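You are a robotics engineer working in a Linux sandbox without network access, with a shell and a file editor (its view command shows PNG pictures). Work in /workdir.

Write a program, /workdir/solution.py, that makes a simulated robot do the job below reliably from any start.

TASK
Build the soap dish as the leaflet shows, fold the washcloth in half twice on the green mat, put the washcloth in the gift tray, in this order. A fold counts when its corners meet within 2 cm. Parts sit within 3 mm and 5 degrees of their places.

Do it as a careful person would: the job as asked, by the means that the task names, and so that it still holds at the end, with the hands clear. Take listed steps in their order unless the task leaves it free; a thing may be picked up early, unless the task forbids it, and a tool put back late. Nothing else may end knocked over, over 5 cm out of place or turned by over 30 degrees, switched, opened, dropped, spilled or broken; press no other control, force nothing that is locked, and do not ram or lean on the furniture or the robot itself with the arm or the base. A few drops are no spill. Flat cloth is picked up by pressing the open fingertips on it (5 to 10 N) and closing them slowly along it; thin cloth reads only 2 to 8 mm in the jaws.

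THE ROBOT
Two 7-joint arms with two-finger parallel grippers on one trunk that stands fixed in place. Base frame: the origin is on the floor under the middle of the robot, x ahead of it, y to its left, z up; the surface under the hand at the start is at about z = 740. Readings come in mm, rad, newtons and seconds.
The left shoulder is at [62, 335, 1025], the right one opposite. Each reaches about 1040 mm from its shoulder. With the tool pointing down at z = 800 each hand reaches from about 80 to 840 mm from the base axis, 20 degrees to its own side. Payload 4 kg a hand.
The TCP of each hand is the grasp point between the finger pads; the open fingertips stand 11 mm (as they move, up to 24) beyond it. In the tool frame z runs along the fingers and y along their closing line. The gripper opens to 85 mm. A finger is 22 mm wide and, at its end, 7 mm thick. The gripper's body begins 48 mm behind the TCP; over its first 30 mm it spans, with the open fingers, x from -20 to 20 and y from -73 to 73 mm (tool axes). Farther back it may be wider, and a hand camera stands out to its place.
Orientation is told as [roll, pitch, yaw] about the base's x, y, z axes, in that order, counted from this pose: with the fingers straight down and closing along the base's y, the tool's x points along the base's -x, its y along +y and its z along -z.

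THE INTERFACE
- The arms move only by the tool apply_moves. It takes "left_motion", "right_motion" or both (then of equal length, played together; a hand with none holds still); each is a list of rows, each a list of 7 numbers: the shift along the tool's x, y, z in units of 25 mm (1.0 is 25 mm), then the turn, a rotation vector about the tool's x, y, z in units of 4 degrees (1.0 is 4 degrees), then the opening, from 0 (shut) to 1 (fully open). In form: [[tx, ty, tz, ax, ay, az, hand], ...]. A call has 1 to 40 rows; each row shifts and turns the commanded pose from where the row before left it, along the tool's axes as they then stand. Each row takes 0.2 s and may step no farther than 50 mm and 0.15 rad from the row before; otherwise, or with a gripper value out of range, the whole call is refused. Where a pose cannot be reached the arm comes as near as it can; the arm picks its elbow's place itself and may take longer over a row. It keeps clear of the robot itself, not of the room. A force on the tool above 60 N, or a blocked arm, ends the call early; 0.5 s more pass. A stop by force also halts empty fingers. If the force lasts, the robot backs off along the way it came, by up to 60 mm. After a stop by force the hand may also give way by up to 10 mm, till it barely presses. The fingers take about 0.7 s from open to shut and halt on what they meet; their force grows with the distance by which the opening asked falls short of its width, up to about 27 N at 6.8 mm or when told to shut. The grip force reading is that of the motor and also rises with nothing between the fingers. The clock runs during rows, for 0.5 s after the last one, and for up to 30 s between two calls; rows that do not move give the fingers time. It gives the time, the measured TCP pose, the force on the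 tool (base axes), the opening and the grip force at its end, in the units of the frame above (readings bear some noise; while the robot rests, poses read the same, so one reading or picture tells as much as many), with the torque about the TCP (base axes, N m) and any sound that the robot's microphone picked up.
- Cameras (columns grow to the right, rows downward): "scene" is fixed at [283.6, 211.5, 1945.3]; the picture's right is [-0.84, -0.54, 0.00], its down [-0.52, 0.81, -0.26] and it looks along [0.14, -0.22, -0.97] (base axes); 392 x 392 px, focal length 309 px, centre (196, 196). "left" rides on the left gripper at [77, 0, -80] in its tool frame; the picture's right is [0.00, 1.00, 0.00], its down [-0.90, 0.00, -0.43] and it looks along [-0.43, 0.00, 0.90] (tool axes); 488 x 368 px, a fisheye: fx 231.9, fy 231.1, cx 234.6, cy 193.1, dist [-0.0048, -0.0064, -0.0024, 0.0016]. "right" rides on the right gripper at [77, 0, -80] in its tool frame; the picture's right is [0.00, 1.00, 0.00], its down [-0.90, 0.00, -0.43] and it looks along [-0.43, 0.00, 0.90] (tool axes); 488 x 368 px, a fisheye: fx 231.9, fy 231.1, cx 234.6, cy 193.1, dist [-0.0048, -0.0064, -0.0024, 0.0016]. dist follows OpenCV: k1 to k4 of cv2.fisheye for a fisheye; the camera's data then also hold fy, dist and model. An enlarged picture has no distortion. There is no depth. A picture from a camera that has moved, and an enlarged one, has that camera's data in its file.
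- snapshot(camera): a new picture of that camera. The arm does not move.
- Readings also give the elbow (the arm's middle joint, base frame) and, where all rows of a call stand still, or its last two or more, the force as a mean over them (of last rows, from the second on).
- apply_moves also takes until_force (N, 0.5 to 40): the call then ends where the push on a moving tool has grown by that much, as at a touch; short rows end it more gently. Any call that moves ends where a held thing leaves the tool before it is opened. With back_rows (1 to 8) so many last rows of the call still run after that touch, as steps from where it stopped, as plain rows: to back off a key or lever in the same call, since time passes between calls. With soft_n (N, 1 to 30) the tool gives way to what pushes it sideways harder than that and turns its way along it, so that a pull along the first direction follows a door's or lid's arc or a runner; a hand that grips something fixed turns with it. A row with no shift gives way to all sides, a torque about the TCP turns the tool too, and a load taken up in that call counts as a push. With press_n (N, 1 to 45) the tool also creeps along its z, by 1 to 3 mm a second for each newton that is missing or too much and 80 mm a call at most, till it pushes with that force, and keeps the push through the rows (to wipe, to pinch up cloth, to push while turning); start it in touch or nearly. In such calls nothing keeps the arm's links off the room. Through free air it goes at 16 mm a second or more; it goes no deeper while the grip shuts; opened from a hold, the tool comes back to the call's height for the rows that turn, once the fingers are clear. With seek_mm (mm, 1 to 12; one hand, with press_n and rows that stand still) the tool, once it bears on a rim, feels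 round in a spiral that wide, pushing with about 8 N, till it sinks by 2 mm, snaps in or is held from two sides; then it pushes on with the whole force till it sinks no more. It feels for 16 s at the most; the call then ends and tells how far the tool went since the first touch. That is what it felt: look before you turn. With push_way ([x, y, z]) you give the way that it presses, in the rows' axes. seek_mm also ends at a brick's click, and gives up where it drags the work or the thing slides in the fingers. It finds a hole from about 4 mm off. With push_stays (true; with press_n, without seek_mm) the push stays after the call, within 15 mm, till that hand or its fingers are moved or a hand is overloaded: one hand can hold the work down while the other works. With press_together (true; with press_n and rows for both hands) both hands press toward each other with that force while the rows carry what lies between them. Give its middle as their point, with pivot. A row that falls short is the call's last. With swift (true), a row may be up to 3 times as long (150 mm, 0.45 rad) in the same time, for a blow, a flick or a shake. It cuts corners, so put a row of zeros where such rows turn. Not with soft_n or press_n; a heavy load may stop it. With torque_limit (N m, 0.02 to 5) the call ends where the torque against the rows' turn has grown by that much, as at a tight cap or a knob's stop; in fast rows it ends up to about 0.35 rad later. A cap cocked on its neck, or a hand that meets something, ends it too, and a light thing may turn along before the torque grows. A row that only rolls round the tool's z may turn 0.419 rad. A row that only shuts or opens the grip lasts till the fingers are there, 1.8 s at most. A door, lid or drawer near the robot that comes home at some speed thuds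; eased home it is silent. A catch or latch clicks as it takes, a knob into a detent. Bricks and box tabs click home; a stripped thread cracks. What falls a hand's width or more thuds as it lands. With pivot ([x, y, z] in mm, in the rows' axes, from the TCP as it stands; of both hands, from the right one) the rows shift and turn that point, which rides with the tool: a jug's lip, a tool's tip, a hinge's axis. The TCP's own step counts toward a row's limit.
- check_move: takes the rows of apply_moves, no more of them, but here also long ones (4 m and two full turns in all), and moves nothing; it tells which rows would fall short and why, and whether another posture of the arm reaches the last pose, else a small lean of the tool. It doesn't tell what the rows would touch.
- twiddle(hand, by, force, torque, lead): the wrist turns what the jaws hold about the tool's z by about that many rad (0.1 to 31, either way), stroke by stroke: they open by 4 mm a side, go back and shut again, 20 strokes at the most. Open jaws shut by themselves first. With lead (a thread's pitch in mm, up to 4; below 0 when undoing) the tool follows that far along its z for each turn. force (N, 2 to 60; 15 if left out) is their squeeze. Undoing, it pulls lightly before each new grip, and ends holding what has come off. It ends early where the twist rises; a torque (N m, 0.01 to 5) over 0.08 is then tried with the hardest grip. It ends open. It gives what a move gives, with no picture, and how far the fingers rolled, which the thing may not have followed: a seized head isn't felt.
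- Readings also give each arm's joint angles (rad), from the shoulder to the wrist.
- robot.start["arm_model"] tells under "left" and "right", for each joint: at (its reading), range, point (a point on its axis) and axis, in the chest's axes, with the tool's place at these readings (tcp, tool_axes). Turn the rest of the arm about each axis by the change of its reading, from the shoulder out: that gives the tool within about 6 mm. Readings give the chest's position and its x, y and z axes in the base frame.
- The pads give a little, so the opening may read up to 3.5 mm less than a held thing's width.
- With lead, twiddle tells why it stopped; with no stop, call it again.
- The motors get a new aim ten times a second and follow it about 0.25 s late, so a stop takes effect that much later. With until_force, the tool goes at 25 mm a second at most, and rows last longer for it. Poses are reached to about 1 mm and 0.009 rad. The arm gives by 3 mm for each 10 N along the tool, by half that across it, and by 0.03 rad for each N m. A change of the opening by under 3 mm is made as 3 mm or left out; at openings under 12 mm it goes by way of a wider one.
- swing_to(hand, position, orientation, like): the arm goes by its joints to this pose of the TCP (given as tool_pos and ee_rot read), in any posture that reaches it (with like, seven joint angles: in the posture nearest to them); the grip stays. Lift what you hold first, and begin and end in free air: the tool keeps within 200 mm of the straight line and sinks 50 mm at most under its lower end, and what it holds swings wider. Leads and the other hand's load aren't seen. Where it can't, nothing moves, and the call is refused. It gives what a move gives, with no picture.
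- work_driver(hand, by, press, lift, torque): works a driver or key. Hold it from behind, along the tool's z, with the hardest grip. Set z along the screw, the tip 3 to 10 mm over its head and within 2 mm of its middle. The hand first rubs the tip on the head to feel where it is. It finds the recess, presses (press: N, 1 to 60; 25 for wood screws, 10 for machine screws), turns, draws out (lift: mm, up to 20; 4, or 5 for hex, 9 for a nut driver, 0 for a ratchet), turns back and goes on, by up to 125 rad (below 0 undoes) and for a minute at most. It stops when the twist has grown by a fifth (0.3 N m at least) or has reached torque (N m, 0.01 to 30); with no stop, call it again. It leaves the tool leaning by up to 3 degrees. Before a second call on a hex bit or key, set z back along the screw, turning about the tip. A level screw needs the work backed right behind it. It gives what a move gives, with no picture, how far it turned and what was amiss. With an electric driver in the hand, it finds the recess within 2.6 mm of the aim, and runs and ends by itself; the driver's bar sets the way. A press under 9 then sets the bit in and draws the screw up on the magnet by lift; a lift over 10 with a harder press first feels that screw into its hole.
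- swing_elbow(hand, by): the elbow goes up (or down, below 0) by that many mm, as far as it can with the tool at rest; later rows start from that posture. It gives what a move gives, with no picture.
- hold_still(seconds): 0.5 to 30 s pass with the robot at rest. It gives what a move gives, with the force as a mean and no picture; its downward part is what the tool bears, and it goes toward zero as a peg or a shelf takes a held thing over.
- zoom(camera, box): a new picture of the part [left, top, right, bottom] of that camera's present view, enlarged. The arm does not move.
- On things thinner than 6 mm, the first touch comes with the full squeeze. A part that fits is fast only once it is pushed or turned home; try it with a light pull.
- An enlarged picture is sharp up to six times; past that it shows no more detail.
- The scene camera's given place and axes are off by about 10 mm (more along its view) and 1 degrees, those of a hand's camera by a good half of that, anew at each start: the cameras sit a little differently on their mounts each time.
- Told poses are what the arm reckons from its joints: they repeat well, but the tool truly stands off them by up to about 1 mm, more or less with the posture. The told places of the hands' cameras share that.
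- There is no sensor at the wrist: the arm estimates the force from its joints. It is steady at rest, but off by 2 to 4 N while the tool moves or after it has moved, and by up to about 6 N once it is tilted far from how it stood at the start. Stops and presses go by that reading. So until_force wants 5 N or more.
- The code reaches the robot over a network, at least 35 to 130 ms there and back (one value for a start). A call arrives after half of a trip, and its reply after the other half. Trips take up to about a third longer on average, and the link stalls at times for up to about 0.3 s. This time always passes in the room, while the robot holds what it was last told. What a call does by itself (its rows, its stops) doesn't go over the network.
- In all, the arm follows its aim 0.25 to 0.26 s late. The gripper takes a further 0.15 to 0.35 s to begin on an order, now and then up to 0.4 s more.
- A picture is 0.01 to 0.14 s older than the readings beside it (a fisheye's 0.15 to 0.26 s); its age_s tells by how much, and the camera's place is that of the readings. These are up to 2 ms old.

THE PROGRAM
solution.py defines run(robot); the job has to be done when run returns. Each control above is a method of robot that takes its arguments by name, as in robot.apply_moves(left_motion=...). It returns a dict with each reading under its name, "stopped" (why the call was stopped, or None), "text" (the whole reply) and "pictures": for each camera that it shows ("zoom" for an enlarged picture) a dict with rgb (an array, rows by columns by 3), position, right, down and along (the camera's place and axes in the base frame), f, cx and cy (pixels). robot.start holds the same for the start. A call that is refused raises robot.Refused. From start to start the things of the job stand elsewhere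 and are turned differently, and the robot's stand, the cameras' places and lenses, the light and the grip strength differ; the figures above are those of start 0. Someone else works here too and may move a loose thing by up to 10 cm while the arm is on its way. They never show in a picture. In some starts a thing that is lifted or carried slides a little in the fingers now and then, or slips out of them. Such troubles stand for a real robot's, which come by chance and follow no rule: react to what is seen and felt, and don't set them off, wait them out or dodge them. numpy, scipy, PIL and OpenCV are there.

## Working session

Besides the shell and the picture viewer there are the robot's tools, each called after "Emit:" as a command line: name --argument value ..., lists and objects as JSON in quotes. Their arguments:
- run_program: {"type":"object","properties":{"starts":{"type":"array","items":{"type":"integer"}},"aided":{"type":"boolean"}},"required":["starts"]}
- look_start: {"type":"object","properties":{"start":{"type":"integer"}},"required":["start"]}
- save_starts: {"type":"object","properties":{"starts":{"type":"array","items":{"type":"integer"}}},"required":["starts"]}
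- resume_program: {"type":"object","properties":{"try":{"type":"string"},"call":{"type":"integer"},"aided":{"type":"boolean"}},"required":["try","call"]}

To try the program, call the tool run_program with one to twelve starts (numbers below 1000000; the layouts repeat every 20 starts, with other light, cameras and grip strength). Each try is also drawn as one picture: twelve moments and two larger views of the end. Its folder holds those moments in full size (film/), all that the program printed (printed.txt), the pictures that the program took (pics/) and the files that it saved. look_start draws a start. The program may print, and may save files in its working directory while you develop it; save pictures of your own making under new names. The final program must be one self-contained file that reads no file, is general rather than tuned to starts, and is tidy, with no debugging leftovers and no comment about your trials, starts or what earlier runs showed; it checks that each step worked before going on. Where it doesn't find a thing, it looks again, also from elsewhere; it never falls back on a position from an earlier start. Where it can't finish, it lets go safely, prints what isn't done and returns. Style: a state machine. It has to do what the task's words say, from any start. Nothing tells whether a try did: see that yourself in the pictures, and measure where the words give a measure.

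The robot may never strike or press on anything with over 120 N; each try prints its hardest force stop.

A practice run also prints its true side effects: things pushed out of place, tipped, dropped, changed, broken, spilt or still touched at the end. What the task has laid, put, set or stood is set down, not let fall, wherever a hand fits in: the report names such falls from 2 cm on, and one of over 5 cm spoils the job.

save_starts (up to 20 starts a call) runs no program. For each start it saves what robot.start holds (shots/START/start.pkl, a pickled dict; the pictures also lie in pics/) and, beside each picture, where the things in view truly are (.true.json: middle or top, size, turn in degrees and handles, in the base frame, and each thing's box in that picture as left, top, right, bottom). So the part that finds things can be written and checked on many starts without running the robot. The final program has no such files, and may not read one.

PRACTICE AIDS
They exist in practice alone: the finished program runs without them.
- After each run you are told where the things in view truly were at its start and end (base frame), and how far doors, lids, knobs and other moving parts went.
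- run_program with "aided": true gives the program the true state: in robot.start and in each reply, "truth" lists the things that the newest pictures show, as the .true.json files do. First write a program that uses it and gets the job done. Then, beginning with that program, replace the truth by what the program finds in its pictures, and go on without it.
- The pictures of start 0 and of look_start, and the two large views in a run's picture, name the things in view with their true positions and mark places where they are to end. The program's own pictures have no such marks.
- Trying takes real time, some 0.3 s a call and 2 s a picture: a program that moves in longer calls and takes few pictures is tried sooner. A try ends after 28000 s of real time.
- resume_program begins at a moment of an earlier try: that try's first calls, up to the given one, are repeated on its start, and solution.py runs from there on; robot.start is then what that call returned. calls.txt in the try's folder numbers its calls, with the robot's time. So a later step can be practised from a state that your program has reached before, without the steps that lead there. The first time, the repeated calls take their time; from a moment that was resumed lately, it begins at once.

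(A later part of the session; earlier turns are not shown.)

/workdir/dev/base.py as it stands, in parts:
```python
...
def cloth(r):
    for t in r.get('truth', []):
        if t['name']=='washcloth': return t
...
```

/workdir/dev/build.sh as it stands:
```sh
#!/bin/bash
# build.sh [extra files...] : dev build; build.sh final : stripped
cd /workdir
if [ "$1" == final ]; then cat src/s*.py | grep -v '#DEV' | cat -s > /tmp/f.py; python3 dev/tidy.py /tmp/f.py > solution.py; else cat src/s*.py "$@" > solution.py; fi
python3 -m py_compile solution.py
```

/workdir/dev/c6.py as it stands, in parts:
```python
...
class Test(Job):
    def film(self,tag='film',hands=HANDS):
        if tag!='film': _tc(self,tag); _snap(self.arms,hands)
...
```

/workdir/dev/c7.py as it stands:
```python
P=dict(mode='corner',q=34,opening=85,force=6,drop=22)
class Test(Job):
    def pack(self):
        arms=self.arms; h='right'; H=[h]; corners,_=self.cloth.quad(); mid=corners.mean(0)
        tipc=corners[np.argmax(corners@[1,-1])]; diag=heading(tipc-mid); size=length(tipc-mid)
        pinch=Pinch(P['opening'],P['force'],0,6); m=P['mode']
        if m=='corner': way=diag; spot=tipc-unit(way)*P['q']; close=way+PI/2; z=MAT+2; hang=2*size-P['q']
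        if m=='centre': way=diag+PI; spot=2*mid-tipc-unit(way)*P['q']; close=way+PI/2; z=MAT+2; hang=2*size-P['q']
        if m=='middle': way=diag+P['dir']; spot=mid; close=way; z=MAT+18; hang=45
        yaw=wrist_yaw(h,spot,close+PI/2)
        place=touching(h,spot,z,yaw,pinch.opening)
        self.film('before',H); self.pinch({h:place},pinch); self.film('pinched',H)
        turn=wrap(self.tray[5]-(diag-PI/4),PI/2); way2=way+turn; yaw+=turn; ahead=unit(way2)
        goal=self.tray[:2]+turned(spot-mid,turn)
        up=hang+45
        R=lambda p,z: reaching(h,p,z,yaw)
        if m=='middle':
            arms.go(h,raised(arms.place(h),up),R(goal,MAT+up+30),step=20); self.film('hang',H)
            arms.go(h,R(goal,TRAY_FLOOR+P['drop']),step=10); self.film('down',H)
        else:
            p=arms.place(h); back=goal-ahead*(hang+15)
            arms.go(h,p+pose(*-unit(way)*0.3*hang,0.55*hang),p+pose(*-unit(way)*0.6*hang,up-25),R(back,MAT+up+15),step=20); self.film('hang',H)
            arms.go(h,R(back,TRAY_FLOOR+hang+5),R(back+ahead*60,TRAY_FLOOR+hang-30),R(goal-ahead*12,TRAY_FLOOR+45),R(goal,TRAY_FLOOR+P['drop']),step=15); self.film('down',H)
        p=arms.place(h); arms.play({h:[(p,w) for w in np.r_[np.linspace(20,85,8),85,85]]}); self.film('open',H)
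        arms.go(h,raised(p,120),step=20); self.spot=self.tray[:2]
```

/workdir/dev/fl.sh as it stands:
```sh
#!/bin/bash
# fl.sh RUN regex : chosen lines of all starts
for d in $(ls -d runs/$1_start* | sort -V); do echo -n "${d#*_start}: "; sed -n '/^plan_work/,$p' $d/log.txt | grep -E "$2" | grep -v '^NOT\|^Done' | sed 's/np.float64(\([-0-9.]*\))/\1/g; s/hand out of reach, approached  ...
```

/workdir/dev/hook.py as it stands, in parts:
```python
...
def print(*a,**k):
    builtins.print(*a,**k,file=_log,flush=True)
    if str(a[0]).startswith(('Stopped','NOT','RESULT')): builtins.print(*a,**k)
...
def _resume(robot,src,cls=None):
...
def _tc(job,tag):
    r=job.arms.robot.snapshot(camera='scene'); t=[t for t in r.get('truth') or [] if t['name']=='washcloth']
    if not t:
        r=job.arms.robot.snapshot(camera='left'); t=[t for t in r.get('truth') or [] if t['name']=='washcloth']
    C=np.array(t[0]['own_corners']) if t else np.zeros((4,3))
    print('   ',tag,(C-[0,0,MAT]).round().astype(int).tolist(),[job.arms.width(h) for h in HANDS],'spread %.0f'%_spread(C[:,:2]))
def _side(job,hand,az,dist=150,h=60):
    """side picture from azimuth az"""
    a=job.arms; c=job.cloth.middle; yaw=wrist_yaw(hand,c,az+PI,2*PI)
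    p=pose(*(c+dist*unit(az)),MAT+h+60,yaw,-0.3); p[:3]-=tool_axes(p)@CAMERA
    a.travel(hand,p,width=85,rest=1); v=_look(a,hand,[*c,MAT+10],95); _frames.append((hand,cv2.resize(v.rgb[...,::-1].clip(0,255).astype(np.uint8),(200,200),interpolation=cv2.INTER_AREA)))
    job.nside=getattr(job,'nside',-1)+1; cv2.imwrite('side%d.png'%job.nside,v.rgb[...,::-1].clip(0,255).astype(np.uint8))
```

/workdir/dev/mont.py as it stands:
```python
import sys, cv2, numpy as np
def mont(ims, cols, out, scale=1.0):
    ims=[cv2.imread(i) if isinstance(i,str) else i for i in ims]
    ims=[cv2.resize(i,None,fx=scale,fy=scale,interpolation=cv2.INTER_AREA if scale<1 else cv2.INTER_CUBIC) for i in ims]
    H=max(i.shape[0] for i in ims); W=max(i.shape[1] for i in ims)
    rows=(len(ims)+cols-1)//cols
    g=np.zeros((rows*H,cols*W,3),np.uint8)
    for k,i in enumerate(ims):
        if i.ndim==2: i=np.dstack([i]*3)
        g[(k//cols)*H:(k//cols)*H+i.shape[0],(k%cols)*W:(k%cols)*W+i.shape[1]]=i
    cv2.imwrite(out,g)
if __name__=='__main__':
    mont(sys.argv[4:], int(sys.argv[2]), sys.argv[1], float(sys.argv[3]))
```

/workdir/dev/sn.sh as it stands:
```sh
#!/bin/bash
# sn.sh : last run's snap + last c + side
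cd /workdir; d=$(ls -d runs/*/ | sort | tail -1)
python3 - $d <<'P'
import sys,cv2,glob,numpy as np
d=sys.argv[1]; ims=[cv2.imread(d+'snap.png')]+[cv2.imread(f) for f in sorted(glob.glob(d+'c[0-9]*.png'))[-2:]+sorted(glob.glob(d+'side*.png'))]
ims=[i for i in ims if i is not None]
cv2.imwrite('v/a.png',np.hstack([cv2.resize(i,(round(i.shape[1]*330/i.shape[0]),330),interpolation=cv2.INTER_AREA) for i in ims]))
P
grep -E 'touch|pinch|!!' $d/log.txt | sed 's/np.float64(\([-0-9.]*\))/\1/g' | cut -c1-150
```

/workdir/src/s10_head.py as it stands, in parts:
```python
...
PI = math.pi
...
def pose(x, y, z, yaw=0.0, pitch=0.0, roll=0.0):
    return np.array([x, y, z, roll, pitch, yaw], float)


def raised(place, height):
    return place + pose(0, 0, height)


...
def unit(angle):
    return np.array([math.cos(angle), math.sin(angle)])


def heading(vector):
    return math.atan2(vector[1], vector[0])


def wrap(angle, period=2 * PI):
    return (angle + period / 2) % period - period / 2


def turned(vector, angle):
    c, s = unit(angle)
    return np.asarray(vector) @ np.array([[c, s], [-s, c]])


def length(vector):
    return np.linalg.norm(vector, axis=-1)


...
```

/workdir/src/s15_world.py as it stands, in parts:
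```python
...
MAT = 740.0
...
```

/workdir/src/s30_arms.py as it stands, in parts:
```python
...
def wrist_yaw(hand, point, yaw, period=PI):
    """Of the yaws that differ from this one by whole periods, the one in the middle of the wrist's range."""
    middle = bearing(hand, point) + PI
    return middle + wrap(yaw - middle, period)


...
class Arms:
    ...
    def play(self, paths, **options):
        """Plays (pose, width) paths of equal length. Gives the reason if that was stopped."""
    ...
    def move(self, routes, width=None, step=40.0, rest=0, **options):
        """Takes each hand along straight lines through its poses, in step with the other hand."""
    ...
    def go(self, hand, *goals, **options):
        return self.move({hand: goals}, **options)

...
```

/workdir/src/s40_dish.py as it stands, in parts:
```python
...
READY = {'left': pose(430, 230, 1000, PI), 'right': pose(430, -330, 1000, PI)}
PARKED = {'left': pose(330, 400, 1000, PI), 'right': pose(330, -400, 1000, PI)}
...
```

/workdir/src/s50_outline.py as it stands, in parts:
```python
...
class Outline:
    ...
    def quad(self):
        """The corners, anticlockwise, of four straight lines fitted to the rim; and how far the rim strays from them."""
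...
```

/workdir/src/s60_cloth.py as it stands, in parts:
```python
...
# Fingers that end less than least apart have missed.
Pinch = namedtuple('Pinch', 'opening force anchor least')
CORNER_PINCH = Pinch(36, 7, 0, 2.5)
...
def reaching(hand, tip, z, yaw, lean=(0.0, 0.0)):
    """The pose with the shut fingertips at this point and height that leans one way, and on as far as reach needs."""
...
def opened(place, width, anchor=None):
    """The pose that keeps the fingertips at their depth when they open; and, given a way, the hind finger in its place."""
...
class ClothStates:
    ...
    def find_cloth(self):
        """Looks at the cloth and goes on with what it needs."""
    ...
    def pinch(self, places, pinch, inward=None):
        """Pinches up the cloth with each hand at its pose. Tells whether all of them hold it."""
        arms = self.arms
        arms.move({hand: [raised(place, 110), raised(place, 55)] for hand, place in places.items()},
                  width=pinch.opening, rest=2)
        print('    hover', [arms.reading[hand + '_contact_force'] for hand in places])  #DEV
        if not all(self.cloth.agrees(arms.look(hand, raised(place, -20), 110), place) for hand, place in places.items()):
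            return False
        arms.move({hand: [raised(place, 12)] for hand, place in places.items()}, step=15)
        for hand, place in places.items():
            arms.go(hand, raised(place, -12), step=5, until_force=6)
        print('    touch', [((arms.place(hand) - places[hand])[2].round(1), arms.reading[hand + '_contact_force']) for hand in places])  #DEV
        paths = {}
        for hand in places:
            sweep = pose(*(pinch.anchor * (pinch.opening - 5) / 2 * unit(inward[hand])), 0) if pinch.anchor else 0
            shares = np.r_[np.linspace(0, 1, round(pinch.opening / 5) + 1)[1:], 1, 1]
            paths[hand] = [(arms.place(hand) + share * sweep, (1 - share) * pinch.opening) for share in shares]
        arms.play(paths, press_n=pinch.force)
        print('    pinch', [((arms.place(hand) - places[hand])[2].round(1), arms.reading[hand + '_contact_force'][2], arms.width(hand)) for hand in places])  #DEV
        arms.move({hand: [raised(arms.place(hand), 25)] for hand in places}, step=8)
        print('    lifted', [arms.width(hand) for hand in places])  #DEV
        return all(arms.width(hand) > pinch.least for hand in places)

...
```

View /workdir/v/a.png

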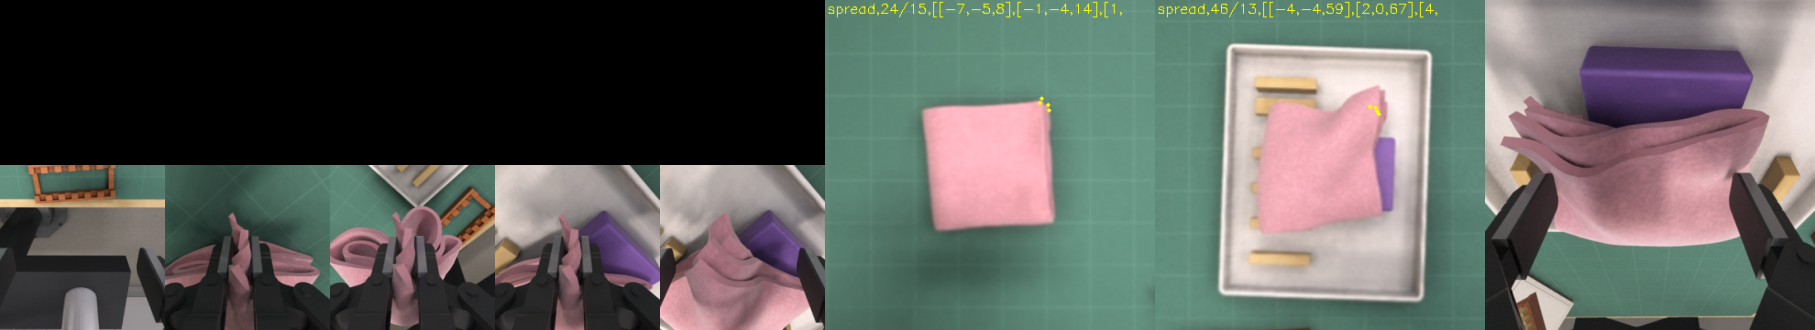

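```bash
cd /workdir
python3 - <<'E'
p='src/s60_cloth.py'; s=open(p).read()
s=s.replace("Pinch = namedtuple('Pinch', 'opening force anchor least')","Pinch = namedtuple('Pinch', 'opening force anchor least shut', defaults=[0])")
s=s.replace("(1 - share) * pinch.opening) for share in shares]","pinch.opening + share * (pinch.shut - pinch.opening)) for share in shares]")
open(p,'w').write(s)
E
sed -i "s/pinch=Pinch(P\['opening'\],P\['force'\],0,6)/pinch=Pinch(P['opening'],P['force'],0,6,P['shut'])/; s/TRAY_FLOOR/MAT/g" dev/c7.py
cat > dev/r.py <<'E'
P.update(shut=20,q=38,drop=12)
def run(robot):
    j=_resume(robot,'030_start2',Test); j.folds=2; j.spot=j.work+[60,-60]
    j.find_cloth(); j.arms.move({'left':[PARKED['left']],'right':[READY['right']]})
    j.tray=pose(560,-60,MAT,math.radians(178)); j.pack(); j.tray=pose(632,-412,MAT,math.radians(178)); j.find_cloth(); _tc(j,'end'); _side(j,'right',-PI/2,130)
    builtins.print(''.join(l for l in open('log.txt') if 'spread' in l and 'TRUE' not in l))
E
dev/build.sh dev/hook.py dev/c7.py dev/r.py
```

```text
(no output)
```

Emit:
resume_program --try "030_start2" --call 79 --aided true

```text
start 2: the program ran to its end; ended at 169 s after 31 calls; force stops 0; side effects: none; picture: runs/032_start2/film.png
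truly, at the start (base frame, mm): soap dish frame middle [411.0, -317.0, 748.0], turned -86.0 degrees; wooden slat middle [729.0, -369.0, 754.0], turned 88.0 degrees; wooden slat middle [691.0, -368.0, 754.0], turned 88.0 degrees; wooden slat middle [653.0, -366.0, 754.0], turned 88.0 degrees; wooden slat middle [615.0, -365.0, 754.0], turned 88.0 degrees; wooden slat middle [577.0, -364.0, 754.0], turned 88.0 degrees; wooden slat middle [539.0, -363.0, 754.0], turned 88.0 degrees; violet soap bar middle [631.0, -459.0, 757.0], turned 178.0 degrees; washcloth middle [625.0, 111.0, 760.0], its own corners [[663.0, 51.0, 743.0], [581.0, 118.0, 743.0], [564.0, 231.0, 749.0], [749.0, 118.0, 745.0]], 41% lying open; green mat top [734.0, -180.0, 740.0], turned 90.0 degrees; gift tray top [632.0, -412.0, 745.0], turned 178.0 degrees; gift tray middle [632.0, -412.0, 752.0], turned 178.0 degrees; wing nut middle [661.0, -750.0, 758.0], turned -180.0 degrees
truly, at the end (base frame, mm): soap dish frame middle [411.0, -317.0, 748.0], turned -86.0 degrees; wooden slat middle [729.0, -369.0, 754.0], turned 88.0 degrees; wooden slat middle [691.0, -368.0, 754.0], turned 88.0 degrees; wooden slat middle [653.0, -366.0, 754.0], turned 88.0 degrees; wooden slat middle [615.0, -365.0, 754.0], turned 88.0 degrees; wooden slat middle [577.0, -364.0, 754.0], turned 88.0 degrees; wooden slat middle [539.0, -363.0, 754.0], turned 88.0 degrees; violet soap bar middle [631.0, -459.0, 757.0], turned 178.0 degrees; washcloth middle [560.0, -65.0, 753.0], its own corners [[610.0, -132.0, 750.0], [621.0, -132.0, 755.0], [627.0, -119.0, 761.0], [630.0, -120.0, 743.0]], 26% lying open; green mat top [734.0, -180.0, 740.0], turned 90.0 degrees; gift tray top [632.0, -412.0, 745.0], turned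 178.0 degrees; gift tray middle [632.0, -412.0, 752.0], turned 178.0 degrees; leaflet middle [928.0, -89.0, 873.0], turned -81.0 degrees
    before [[640, -103, 8], [646, -102, 14], [648, -93, 27], [653, -95, 4]] [84.8, 85.2] spread 15
    pinched [[636, -96, 42], [641, -98, 54], [649, -93, 55], [656, -77, 14]] [84.8, 21.2] spread 28
    hang [[497, -3, 223], [503, -4, 234], [509, 0, 236], [520, 16, 197]] [84.8, 21.2] spread 30
    down [[610, -122, 25], [616, -124, 36], [624, -120, 38], [633, -106, 3]] [84.8, 21.2] spread 28
    open [[610, -132, 10], [621, -132, 15], [627, -119, 21], [630, -120, 3]] [84.8, 85.2] spread 23
    end [[610, -132, 10], [621, -132, 15], [627, -119, 21], [630, -120, 3]] [84.8, 85.2] spread 23
```

```bash
cd /workdir; dev/sn.sh; cp v/a.png v/b.png; sed -i "s/^P.update.*/P.update(shut=20,q=38,drop=12,mode='centre')/" dev/r.py; dev/build.sh dev/hook.py dev/c7.py dev/r.py
```

```text
    touch [(8.0, [2.2, 0.2, 3.6])]
    pinch [(18.5, 5.9, 22.0)]
    pinched [[636, -96, 42], [641, -98, 54], [649, -93, 55], [656, -77, 14]] [84.8, 21.2] spread 28
```

Emit:
resume_program --try "030_start2" --call 79 --aided true

```text
start 2: the program ran to its end; ended at 171 s after 31 calls; force stops 0; side effects: none; picture: runs/033_start2/film.png
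truly, at the start (base frame, mm): soap dish frame middle [411.0, -317.0, 748.0], turned -86.0 degrees; wooden slat middle [729.0, -369.0, 754.0], turned 88.0 degrees; wooden slat middle [691.0, -368.0, 754.0], turned 88.0 degrees; wooden slat middle [653.0, -366.0, 754.0], turned 88.0 degrees; wooden slat middle [615.0, -365.0, 754.0], turned 88.0 degrees; wooden slat middle [577.0, -364.0, 754.0], turned 88.0 degrees; wooden slat middle [539.0, -363.0, 754.0], turned 88.0 degrees; violet soap bar middle [631.0, -459.0, 757.0], turned 178.0 degrees; washcloth middle [625.0, 111.0, 760.0], its own corners [[663.0, 51.0, 743.0], [581.0, 118.0, 743.0], [564.0, 231.0, 749.0], [749.0, 118.0, 745.0]], 41% lying open; green mat top [734.0, -180.0, 740.0], turned 90.0 degrees; gift tray top [632.0, -412.0, 745.0], turned 178.0 degrees; gift tray middle [632.0, -412.0, 752.0], turned 178.0 degrees; wing nut middle [661.0, -750.0, 758.0], turned -180.0 degrees
truly, at the end (base frame, mm): soap dish frame middle [411.0, -317.0, 748.0], turned -86.0 degrees; wooden slat middle [729.0, -369.0, 754.0], turned 88.0 degrees; wooden slat middle [691.0, -368.0, 754.0], turned 88.0 degrees; wooden slat middle [653.0, -366.0, 754.0], turned 88.0 degrees; wooden slat middle [615.0, -365.0, 754.0], turned 88.0 degrees; wooden slat middle [577.0, -364.0, 754.0], turned 88.0 degrees; wooden slat middle [539.0, -363.0, 754.0], turned 88.0 degrees; violet soap bar middle [631.0, -459.0, 757.0], turned 178.0 degrees; washcloth middle [557.0, -59.0, 754.0], its own corners [[604.0, -129.0, 749.0], [611.0, -128.0, 753.0], [616.0, -114.0, 766.0], [635.0, -116.0, 745.0]], 27% lying open; green mat top [734.0, -180.0, 740.0], turned 90.0 degrees; gift tray top [632.0, -412.0, 745.0], turned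 178.0 degrees; gift tray middle [632.0, -412.0, 752.0], turned 178.0 degrees; leaflet middle [928.0, -89.0, 873.0], turned -81.0 degrees
    before [[640, -103, 8], [646, -102, 14], [648, -93, 27], [653, -95, 4]] [84.8, 85.2] spread 15
    pinched [[638, -99, 8], [641, -96, 13], [646, -82, 20], [650, -88, 4]] [84.8, 20.4] spread 19
    hang [[667, -198, 114], [677, -201, 122], [691, -196, 137], [681, -169, 78]] [84.8, 20.4] spread 32
    down [[603, -129, 9], [610, -127, 13], [617, -113, 23], [635, -114, 4]] [84.8, 20.4] spread 35
    open [[604, -129, 9], [611, -128, 13], [616, -114, 26], [635, -116, 5]] [84.8, 85.2] spread 34
    end [[604, -129, 9], [611, -128, 13], [616, -114, 26], [635, -116, 5]] [84.8, 85.2] spread 34
```

```bash
cd /workdir; dev/sn.sh; python3 dev/mont.py v/c.png 1 0.8 v/b.png v/a.png
```

```text
    touch [(5.6, [-0.1, 0.5, 3.2])]
    pinch [(17.5, 6.6, 20.8)]
    pinched [[638, -99, 8], [641, -96, 13], [646, -82, 20], [650, -88, 4]] [84.8, 20.4] spread 19
```

View /workdir/v/c.png

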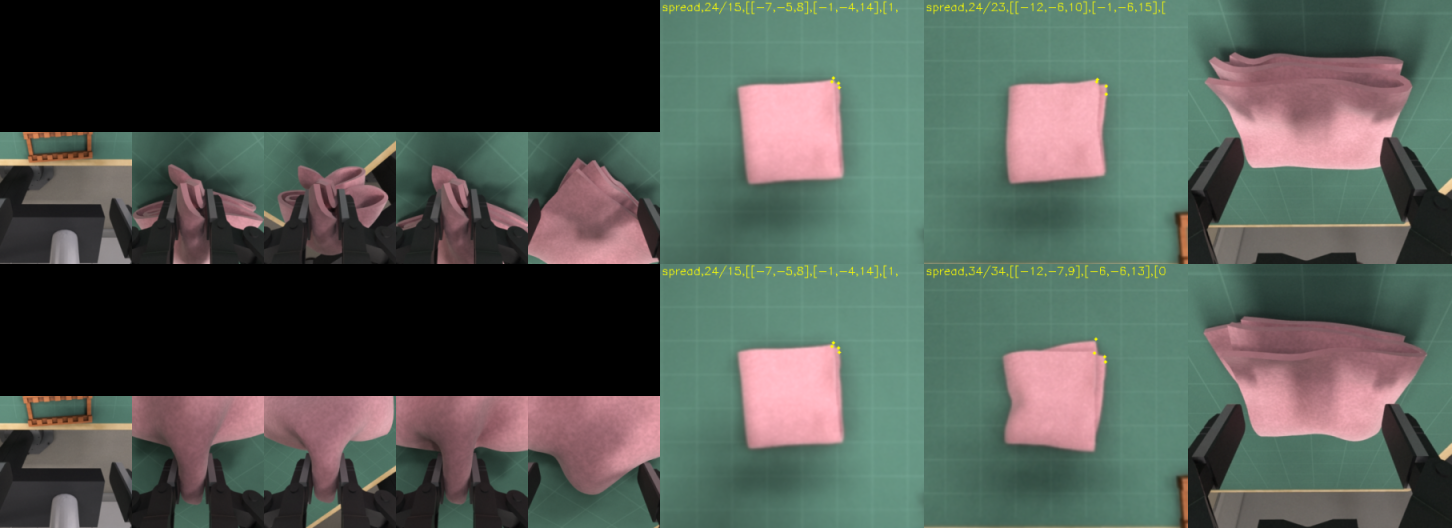

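```bash
cd /workdir; sed -i "s/^P.update.*/P.update(shut=0,q=29,drop=10)/" dev/r.py; dev/build.sh dev/hook.py dev/c7.py dev/r.py
```

```text
(no output)
```

Emit:
resume_program --try "030_start2" --call 79 --aided true

```text
start 2: the program ran to its end; ended at 174 s after 31 calls; force stops 0; side effects: none; picture: runs/034_start2/film.png
truly, at the start (base frame, mm): soap dish frame middle [411.0, -317.0, 748.0], turned -86.0 degrees; wooden slat middle [729.0, -369.0, 754.0], turned 88.0 degrees; wooden slat middle [691.0, -368.0, 754.0], turned 88.0 degrees; wooden slat middle [653.0, -366.0, 754.0], turned 88.0 degrees; wooden slat middle [615.0, -365.0, 754.0], turned 88.0 degrees; wooden slat middle [577.0, -364.0, 754.0], turned 88.0 degrees; wooden slat middle [539.0, -363.0, 754.0], turned 88.0 degrees; violet soap bar middle [631.0, -459.0, 757.0], turned 178.0 degrees; washcloth middle [625.0, 111.0, 760.0], its own corners [[663.0, 51.0, 743.0], [581.0, 118.0, 743.0], [564.0, 231.0, 749.0], [749.0, 118.0, 745.0]], 41% lying open; green mat top [734.0, -180.0, 740.0], turned 90.0 degrees; gift tray top [632.0, -412.0, 745.0], turned 178.0 degrees; gift tray middle [632.0, -412.0, 752.0], turned 178.0 degrees; wing nut middle [661.0, -750.0, 758.0], turned -180.0 degrees
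truly, at the end (base frame, mm): soap dish frame middle [411.0, -317.0, 748.0], turned -86.0 degrees; wooden slat middle [729.0, -369.0, 754.0], turned 88.0 degrees; wooden slat middle [691.0, -368.0, 754.0], turned 88.0 degrees; wooden slat middle [653.0, -366.0, 754.0], turned 88.0 degrees; wooden slat middle [615.0, -365.0, 754.0], turned 88.0 degrees; wooden slat middle [577.0, -364.0, 754.0], turned 88.0 degrees; wooden slat middle [539.0, -363.0, 754.0], turned 88.0 degrees; violet soap bar middle [631.0, -459.0, 757.0], turned 178.0 degrees; washcloth middle [562.0, -62.0, 757.0], its own corners [[616.0, -129.0, 761.0], [621.0, -129.0, 766.0], [622.0, -119.0, 774.0], [629.0, -110.0, 743.0]], 25% lying open; green mat top [734.0, -180.0, 740.0], turned 90.0 degrees; gift tray top [632.0, -412.0, 745.0], turned 178.0 degrees; gift tray middle [632.0, -412.0, 752.0], turned 178.0 degrees; leaflet middle [928.0, -89.0, 873.0], turned -81.0 degrees
    before [[640, -103, 8], [646, -102, 14], [648, -93, 27], [653, -95, 4]] [84.8, 85.2] spread 15
    pinched [[640, -97, 55], [638, -98, 63], [640, -88, 71], [644, -97, 25]] [84.8, 10.8] spread 10
    hang [[498, 4, 253], [496, 4, 262], [498, 13, 269], [496, 6, 215]] [84.8, 10.8] spread 9
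    down [[615, -123, 42], [613, -123, 51], [615, -114, 58], [617, -120, 5]] [84.8, 10.8] spread 9
    open [[616, -129, 21], [621, -129, 26], [622, -119, 34], [629, -110, 3]] [84.8, 84.8] spread 23
    end [[616, -129, 21], [621, -129, 26], [622, -119, 34], [629, -110, 3]] [84.8, 84.8] spread 23
```

```bash
cd /workdir; dev/sn.sh; cp v/a.png v/b.png; sed -i "s/^P.update.*/P.update(shut=15,q=29,drop=10)/" dev/r.py; dev/build.sh dev/hook.py dev/c7.py dev/r.py
```

```text
    touch [(-1.8, [0.7, -0.8, 2.4])]
    pinch [(11.5, 5.3, 10.8)]
    pinched [[640, -97, 55], [638, -98, 63], [640, -88, 71], [644, -97, 25]] [84.8, 10.8] spread 10
```

Emit:
resume_program --try "030_start2" --call 79 --aided true

```text
start 2: the program ran to its end; ended at 171 s after 31 calls; force stops 0; side effects: none; picture: runs/035_start2/film.png
truly, at the start (base frame, mm): soap dish frame middle [411.0, -317.0, 748.0], turned -86.0 degrees; wooden slat middle [729.0, -369.0, 754.0], turned 88.0 degrees; wooden slat middle [691.0, -368.0, 754.0], turned 88.0 degrees; wooden slat middle [653.0, -366.0, 754.0], turned 88.0 degrees; wooden slat middle [615.0, -365.0, 754.0], turned 88.0 degrees; wooden slat middle [577.0, -364.0, 754.0], turned 88.0 degrees; wooden slat middle [539.0, -363.0, 754.0], turned 88.0 degrees; violet soap bar middle [631.0, -459.0, 757.0], turned 178.0 degrees; washcloth middle [625.0, 111.0, 760.0], its own corners [[663.0, 51.0, 743.0], [581.0, 118.0, 743.0], [564.0, 231.0, 749.0], [749.0, 118.0, 745.0]], 41% lying open; green mat top [734.0, -180.0, 740.0], turned 90.0 degrees; gift tray top [632.0, -412.0, 745.0], turned 178.0 degrees; gift tray middle [632.0, -412.0, 752.0], turned 178.0 degrees; wing nut middle [661.0, -750.0, 758.0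], turned -180.0 degrees
truly, at the end (base frame, mm): soap dish frame middle [411.0, -317.0, 748.0], turned -86.0 degrees; wooden slat middle [729.0, -369.0, 754.0], turned 88.0 degrees; wooden slat middle [691.0, -368.0, 754.0], turned 88.0 degrees; wooden slat middle [653.0, -366.0, 754.0], turned 88.0 degrees; wooden slat middle [615.0, -365.0, 754.0], turned 88.0 degrees; wooden slat middle [577.0, -364.0, 754.0], turned 88.0 degrees; wooden slat middle [539.0, -363.0, 754.0], turned 88.0 degrees; violet soap bar middle [631.0, -459.0, 757.0], turned 178.0 degrees; washcloth middle [562.0, -62.0, 754.0], its own corners [[612.0, -133.0, 760.0], [619.0, -130.0, 762.0], [622.0, -119.0, 771.0], [618.0, -126.0, 744.0]], 26% lying open; green mat top [734.0, -180.0, 740.0], turned 90.0 degrees; gift tray top [632.0, -412.0, 745.0], turned 178.0 degrees; gift tray middle [632.0, -412.0, 752.0], turned 178.0 degrees; leaflet middle [928.0, -89.0, 873.0], turned -81.0 degrees
    before [[640, -103, 8], [646, -102, 14], [648, -93, 27], [653, -95, 4]] [84.8, 85.2] spread 15
    pinched [[638, -97, 54], [637, -97, 62], [640, -87, 69], [638, -98, 20]] [84.8, 15.6] spread 11
    hang [[496, 5, 252], [495, 5, 260], [498, 16, 268], [497, 5, 218]] [84.8, 15.6] spread 11
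    down [[613, -124, 42], [613, -124, 50], [616, -113, 58], [614, -124, 8]] [84.8, 15.6] spread 11
    open [[613, -133, 20], [619, -130, 22], [622, -119, 31], [618, -126, 4]] [84.8, 85.2] spread 17
    end [[612, -133, 20], [619, -130, 22], [622, -119, 31], [618, -126, 4]] [84.8, 85.2] spread 17
```

```bash
cd /workdir; dev/sn.sh; python3 dev/mont.py v/c.png 1 0.8 v/b.png v/a.png
```

```text
    touch [(-1.8, [1.2, 0.4, 2.3])]
    pinch [(11.5, 5.2, 16.0)]
    pinched [[638, -97, 54], [637, -97, 62], [640, -87, 69], [638, -98, 20]] [84.8, 15.6] spread 11
```

View /workdir/v/c.png

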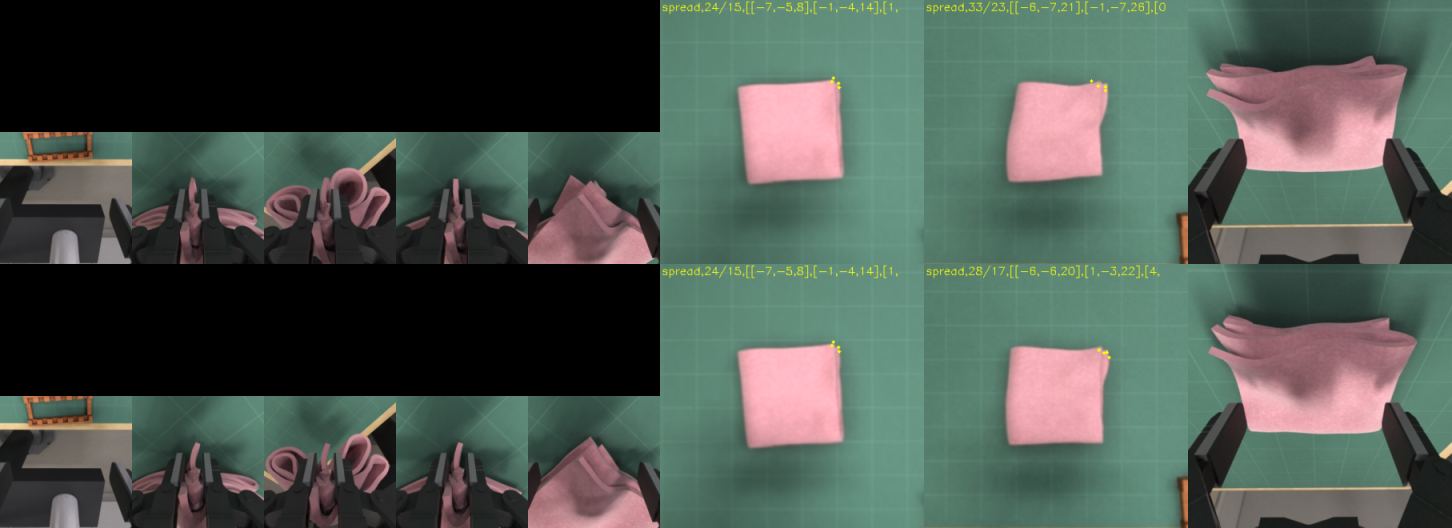

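```bash
cd /workdir; cat > dev/c8.py <<'E'
P=dict(dir=0,depth=44,opening=60,force=7,drop=22,lean=0.3,shut=0,inset=0)
class Test(Job):
    def pack(self):
        arms=self.arms; h='right'; H=[h]; corners,_=self.cloth.quad(); mid=corners.mean(0)
        tipc=corners[np.argmax(corners@[1,-1])]; diag=heading(tipc-mid); size=length(tipc-mid)
        pinch=Pinch(P['opening'],P['force'],1,6,P['shut'])
        way=diag+P['dir']; out=unit(way); inner=tipc-out*P['depth']+unit(way-PI/2)*P['inset']*np.sign(-P['dir'])
        hang=length(2*mid-tipc-inner)
        yaw=wrist_yaw(h,inner,way+PI/2)
        place=opened(reaching(h,inner+out*pinch.opening/2,MAT+9,yaw,-out*P['lean']),pinch.opening)
        self.film('before',H); self.pinch({h:place},pinch,{h:way+PI}); self.film('pinched',H)
        turn=wrap(self.tray[5]-(diag-PI/4),PI/2); way2=way+turn; yaw+=turn; ahead=unit(way2)
        goal=self.tray[:2]+turned(inner-mid,turn)
        R=lambda p,z: reaching(h,p,z,yaw,-ahead*P['lean'])
        p=arms.place(h); back=goal-ahead*(hang-5)
        arms.go(h,p+pose(*-out*0.3*hang,0.55*hang),p+pose(*-out*0.6*hang,hang+20),R(back,MAT+hang+60),step=20); self.film('hang',H)
        arms.go(h,R(back,MAT+hang+5),R(back+ahead*50,MAT+hang-30),R(goal-ahead*12,MAT+45),R(goal,MAT+P['drop']),step=15); self.film('down',H)
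        p=R(goal,MAT+P['drop']); arms.play({h:[(opened(p,w,way2),w) for w in np.r_[np.linspace(20,80,9),80,80]]}); self.film('open',H)
        arms.go(h,raised(arms.place(h),120),step=20); self.spot=self.tray[:2]
E
sed -i "s/^P.update.*/P.update()/" dev/r.py; dev/build.sh dev/hook.py dev/c8.py dev/r.py
```

```text
(no output)
```

Emit:
resume_program --try "030_start2" --call 79 --aided true

```text
start 2: the program ran to its end; ended at 166 s after 31 calls; force stops 0; side effects: none; picture: runs/036_start2/film.png
truly, at the start (base frame, mm): soap dish frame middle [411.0, -317.0, 748.0], turned -86.0 degrees; wooden slat middle [729.0, -369.0, 754.0], turned 88.0 degrees; wooden slat middle [691.0, -368.0, 754.0], turned 88.0 degrees; wooden slat middle [653.0, -366.0, 754.0], turned 88.0 degrees; wooden slat middle [615.0, -365.0, 754.0], turned 88.0 degrees; wooden slat middle [577.0, -364.0, 754.0], turned 88.0 degrees; wooden slat middle [539.0, -363.0, 754.0], turned 88.0 degrees; violet soap bar middle [631.0, -459.0, 757.0], turned 178.0 degrees; washcloth middle [625.0, 111.0, 760.0], its own corners [[663.0, 51.0, 743.0], [581.0, 118.0, 743.0], [564.0, 231.0, 749.0], [749.0, 118.0, 745.0]], 41% lying open; green mat top [734.0, -180.0, 740.0], turned 90.0 degrees; gift tray top [632.0, -412.0, 745.0], turned 178.0 degrees; gift tray middle [632.0, -412.0, 752.0], turned 178.0 degrees; wing nut middle [661.0, -750.0, 758.0], turned -180.0 degrees
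truly, at the end (base frame, mm): soap dish frame middle [411.0, -317.0, 748.0], turned -86.0 degrees; wooden slat middle [729.0, -369.0, 754.0], turned 88.0 degrees; wooden slat middle [691.0, -368.0, 754.0], turned 88.0 degrees; wooden slat middle [653.0, -366.0, 754.0], turned 88.0 degrees; wooden slat middle [615.0, -365.0, 754.0], turned 88.0 degrees; wooden slat middle [577.0, -364.0, 754.0], turned 88.0 degrees; wooden slat middle [539.0, -363.0, 754.0], turned 88.0 degrees; violet soap bar middle [631.0, -459.0, 757.0], turned 178.0 degrees; washcloth middle [565.0, -59.0, 752.0], its own corners [[615.0, -131.0, 748.0], [619.0, -129.0, 752.0], [622.0, -119.0, 773.0], [622.0, -115.0, 743.0]], 27% lying open; green mat top [734.0, -180.0, 740.0], turned 90.0 degrees; gift tray top [632.0, -412.0, 745.0], turned 178.0 degrees; gift tray middle [632.0, -412.0, 752.0], turned 178.0 degrees; leaflet middle [928.0, -89.0, 873.0], turned -81.0 degrees
    before [[640, -103, 8], [646, -102, 14], [648, -93, 27], [653, -95, 4]] [84.8, 85.2] spread 15
    pinched [[616, -81, 41], [622, -78, 44], [625, -73, 58], [625, -69, 34]] [84.8, 8.0] spread 15
    hang [[496, -5, 213], [502, -1, 217], [506, 4, 230], [506, 7, 206]] [84.8, 8.0] spread 16
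    down [[591, -105, 30], [597, -102, 33], [601, -97, 47], [601, -94, 23]] [84.8, 8.0] spread 15
    open [[615, -131, 8], [619, -129, 12], [622, -119, 33], [622, -115, 3]] [84.8, 80.8] spread 17
    end [[615, -131, 8], [619, -129, 12], [622, -119, 33], [622, -115, 3]] [84.8, 85.2] spread 17
```

```bash
cd /workdir; dev/sn.sh; cp v/a.png v/b.png; sed -i "s/^P.update.*/P.update(dir=-PI\/4,inset=-38,depth=42,opening=56)/" dev/r.py; sed -i "s/inner=tipc-out\*P\['depth'\]+.*/inner=tipc-out*P['depth']+unit(way+PI\/2)*P['inset']/" dev/c8.py; dev/build.sh dev/hook.py dev/c8.py dev/r.py
```

```text
    touch [(2.1, [0.8, -1.0, 3.0])]
    pinch [(7.1, 7.7, 8.0)]
    pinched [[616, -81, 41], [622, -78, 44], [625, -73, 58], [625, -69, 34]] [84.8, 8.0] spread 15
```

Emit:
resume_program --try "030_start2" --call 79 --aided true

```text
start 2: the program ran to its end; ended at 165 s after 31 calls; force stops 0; side effects: none; picture: runs/037_start2/film.png
truly, at the start (base frame, mm): soap dish frame middle [411.0, -317.0, 748.0], turned -86.0 degrees; wooden slat middle [729.0, -369.0, 754.0], turned 88.0 degrees; wooden slat middle [691.0, -368.0, 754.0], turned 88.0 degrees; wooden slat middle [653.0, -366.0, 754.0], turned 88.0 degrees; wooden slat middle [615.0, -365.0, 754.0], turned 88.0 degrees; wooden slat middle [577.0, -364.0, 754.0], turned 88.0 degrees; wooden slat middle [539.0, -363.0, 754.0], turned 88.0 degrees; violet soap bar middle [631.0, -459.0, 757.0], turned 178.0 degrees; washcloth middle [625.0, 111.0, 760.0], its own corners [[663.0, 51.0, 743.0], [581.0, 118.0, 743.0], [564.0, 231.0, 749.0], [749.0, 118.0, 745.0]], 41% lying open; green mat top [734.0, -180.0, 740.0], turned 90.0 degrees; gift tray top [632.0, -412.0, 745.0],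 turned 178.0 degrees; gift tray middle [632.0, -412.0, 752.0], turned 178.0 degrees; wing nut middle [661.0, -750.0, 758.0], turned -180.0 degrees
truly, at the end (base frame, mm): soap dish frame middle [411.0, -317.0, 748.0], turned -86.0 degrees; wooden slat middle [729.0, -369.0, 754.0], turned 88.0 degrees; wooden slat middle [691.0, -368.0, 754.0], turned 88.0 degrees; wooden slat middle [653.0, -366.0, 754.0], turned 88.0 degrees; wooden slat middle [615.0, -365.0, 754.0], turned 88.0 degrees; wooden slat middle [577.0, -364.0, 754.0], turned 88.0 degrees; wooden slat middle [539.0, -363.0, 754.0], turned 88.0 degrees; violet soap bar middle [631.0, -459.0, 757.0], turned 178.0 degrees; washcloth middle [567.0, -63.0, 755.0], its own corners [[613.0, -135.0, 743.0], [620.0, -136.0, 754.0], [623.0, -124.0, 765.0], [621.0, -122.0, 743.0]], 26% lying open; green mat top [734.0, -180.0, 740.0], turned 90.0 degrees; gift tray top [632.0, -412.0, 745.0], turned 178.0 degrees; gift tray middle [632.0, -412.0, 752.0], turned 178.0 degrees; leaflet middle [928.0, -89.0, 873.0], turned -81.0 degrees
    before [[640, -103, 8], [646, -102, 14], [648, -93, 27], [653, -95, 4]] [84.8, 85.2] spread 15
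    pinched [[630, -80, 45], [648, -77, 62], [644, -59, 67], [642, -80, 34]] [84.8, 10.4] spread 25
    hang [[612, 26, 203], [630, 27, 220], [627, 45, 224], [625, 25, 192]] [84.8, 10.4] spread 24
    down [[606, -102, 35], [624, -102, 52], [622, -83, 56], [619, -103, 21]] [84.8, 10.4] spread 25
    open [[613, -135, 3], [620, -136, 14], [623, -124, 25], [621, -122, 3]] [84.8, 80.4] spread 15
    end [[613, -135, 3], [620, -136, 14], [623, -124, 25], [621, -122, 3]] [84.8, 84.8] spread 15
```

```bash
cd /workdir; dev/sn.sh; python3 dev/mont.py v/c.png 1 0.8 v/b.png v/a.png
```

```text
    touch [(1.4, [-0.1, -1.4, 2.0])]
    pinch [(7.8, 7.8, 11.2)]
    pinched [[630, -80, 45], [648, -77, 62], [644, -59, 67], [642, -80, 34]] [84.8, 10.4] spread 25
```

View /workdir/v/c.png

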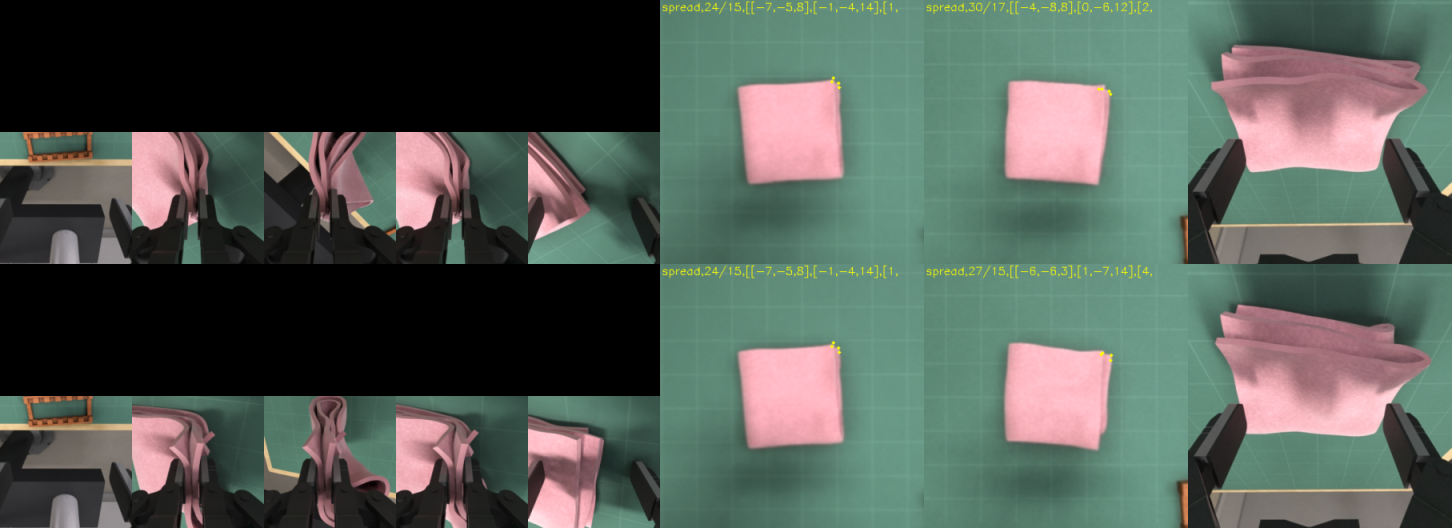

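```bash
cd /workdir
for r in 024 030; do dev/fl.sh $r 'cloth [12]|TRUE open 0.(5[1-4] \[|2)' | sed 's/cloth [12] \[[^]]*\] area//g; s/ \[\[[^|]*//g'; done; grep -h -A1 'cloth [12]' runs/02[6-9]_*/log.txt runs/03[2-7]_*/log.txt | grep -v '^--' | sed 's/cloth [12] \[[^]]*\] area//g; s/ \[\[[^|]*//g; s/TRUE open//' | tr -s ' ' | paste - - | sort -u
```

```text
0: find_cloth 109.3|  0.527 [138. 272. 137. 266.] 4.0| T 0.52 [-3 -8 8] [ 6 23 0]|find_cloth 142.5|  0.283 [137. 146. 138. 141.] 3.8| T 0.28 spread 42/42|
1: find_cloth 121.1|  0.517 [134. 270. 137. 264.] 3.6| T 0.51 [-1 -7 6] [ 0 5 -8]|find_cloth 152.8|  0.274 [135. 140. 136. 143.] 11.2| T 0.28 spread 34/32|
2: find_cloth 112.0|  0.524 [136. 272. 137. 265.] 3.6| T 0.53 [-2 -9 6] [ 3 8 -8]|find_cloth 141.3|  0.278 [137. 140. 138. 144.] 3.4| T 0.28 spread 42/42|
4: find_cloth 112.8|  0.524 [137. 273. 136. 266.] 2.4| T 0.54 [-3 -8 10] [ 2 9 -8]|find_cloth 142.1|  0.280 [136. 143. 135. 145.] 12.2| T 0.29 spread 44/43|
5: find_cloth 119.2|  0.526 [135. 267. 137. 274.] 3.5| T 0.52 [-4 -6 6] [ 5 10 -4]|find_cloth 149.2|  0.275 [136. 138. 137. 143.] 3.4| T 0.28 spread 48/46|
10: find_cloth 113.3|  0.514 [134. 274. 134. 263.] 3.7| T 0.51 [-1 -9 5] [ 1 9 -9]|find_cloth 142.9|  0.441 [136. 234. 134. 223.] 4.5|find_cloth 172.2|  0.273 [135. 139. 134. 145.] 7.8| T 0.28 spread 40/39|
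0: find_cloth 107.5|  0.523 [134. 272. 134. 275.] 6.1| T 0.53 [-11 -6 5] [ -3 -15 18]|find_cloth 131.1|  0.253 [135. 130. 131. 136.] 3.3| T 0.28 spread 24/12|
1: find_cloth 110.7|  0.501 [130. 266. 131. 272.] 5.9| T 0.51 [ -7 -13 0] [ -7 -17 20]|find_cloth 134.8|  0.252 [132. 129. 130. 138.] 5.1| T 0.27 spread 32/18|
2: find_cloth 106.3|  0.512 [133. 269. 132. 270.] 7.8| T 0.52 [-13 -7 4] [ -3 -14 18]|find_cloth 129.4|  0.252 [133. 130. 131. 136.] 3.7| T 0.27 spread 24/15|
4: find_cloth 106.5|  0.504 [132. 270. 129. 271.] 6.8| T 0.52 [-13 -11 2] [ -2 -18 19]|find_cloth 130.0|  0.249 [133. 129. 129. 136.] 3.7| T 0.27 spread 26/17|
5: find_cloth 111.1|  0.514 [132. 268. 133. 275.] 6.0| T 0.52 [-10 -9 5] [ -6 -14 17]|find_cloth 133.7|  0.256 [136. 130. 129. 140.] 7.0| T 0.26 spread 25/13|
10: find_cloth 107.3|  0.510 [133. 270. 132. 271.] 7.8| T 0.53 [-15 -8 4] [ 0 -16 17]|find_cloth 131.4|  0.253 [132. 129. 131. 139.] 4.5| T 0.28 spread 26/17|
 0.233 [135. 129. 125. 123.] 9.8	 0.25 spread 33/23
 0.242 [132. 129. 126. 133.] 3.9	 0.26 spread 28/17
 0.246 [133. 131. 129. 131.] 6.0	 0.26 spread 24/23
 0.248 [135. 123. 121. 148.] 12.7	 0.27 spread 34/34
 0.253 [133. 130. 132. 136.] 3.6	 0.27 spread 24/15
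 0.253 [133. 130. 132. 136.] 3.8	 0.27 spread 24/15
 0.253 [133. 130. 132. 137.] 2.7	 0.27 spread 24/15
 0.253 [133. 130. 132. 137.] 2.8	 0.27 spread 24/15
 0.255 [133. 130. 133. 139.] 5.4	 0.27 spread 30/17
 0.257 [132. 133. 129. 141.] 5.7	 0.26 spread 27/15
 0.263 [138. 133. 132. 140.] 6.2	 0.28 spread 30/19
 0.272 [136. 149. 133. 133.] 7.4	 0.29 spread 33/29
 0.276 [136. 144. 137. 138.] 9.1	 0.28 spread 28/26
 0.368 [145. 230. 132. 173.] 26.4	 0.38 spread 212/212
 0.523 [136. 268. 137. 270.] 4.2	 0.51 [-6 1 7] [-5 -2 5]
 0.524 [137. 266. 136. 272.] 3.8	 0.53 [-2 -9 6] [ 3 8 -8]
 0.531 [136. 268. 138. 274.] 7.6	 0.52 [ 23 -14 -9] [10 -7 -8]
 0.532 [136. 268. 138. 274.] 6.5	 0.52 [ 23 -14 -9] [10 -7 -8]
```

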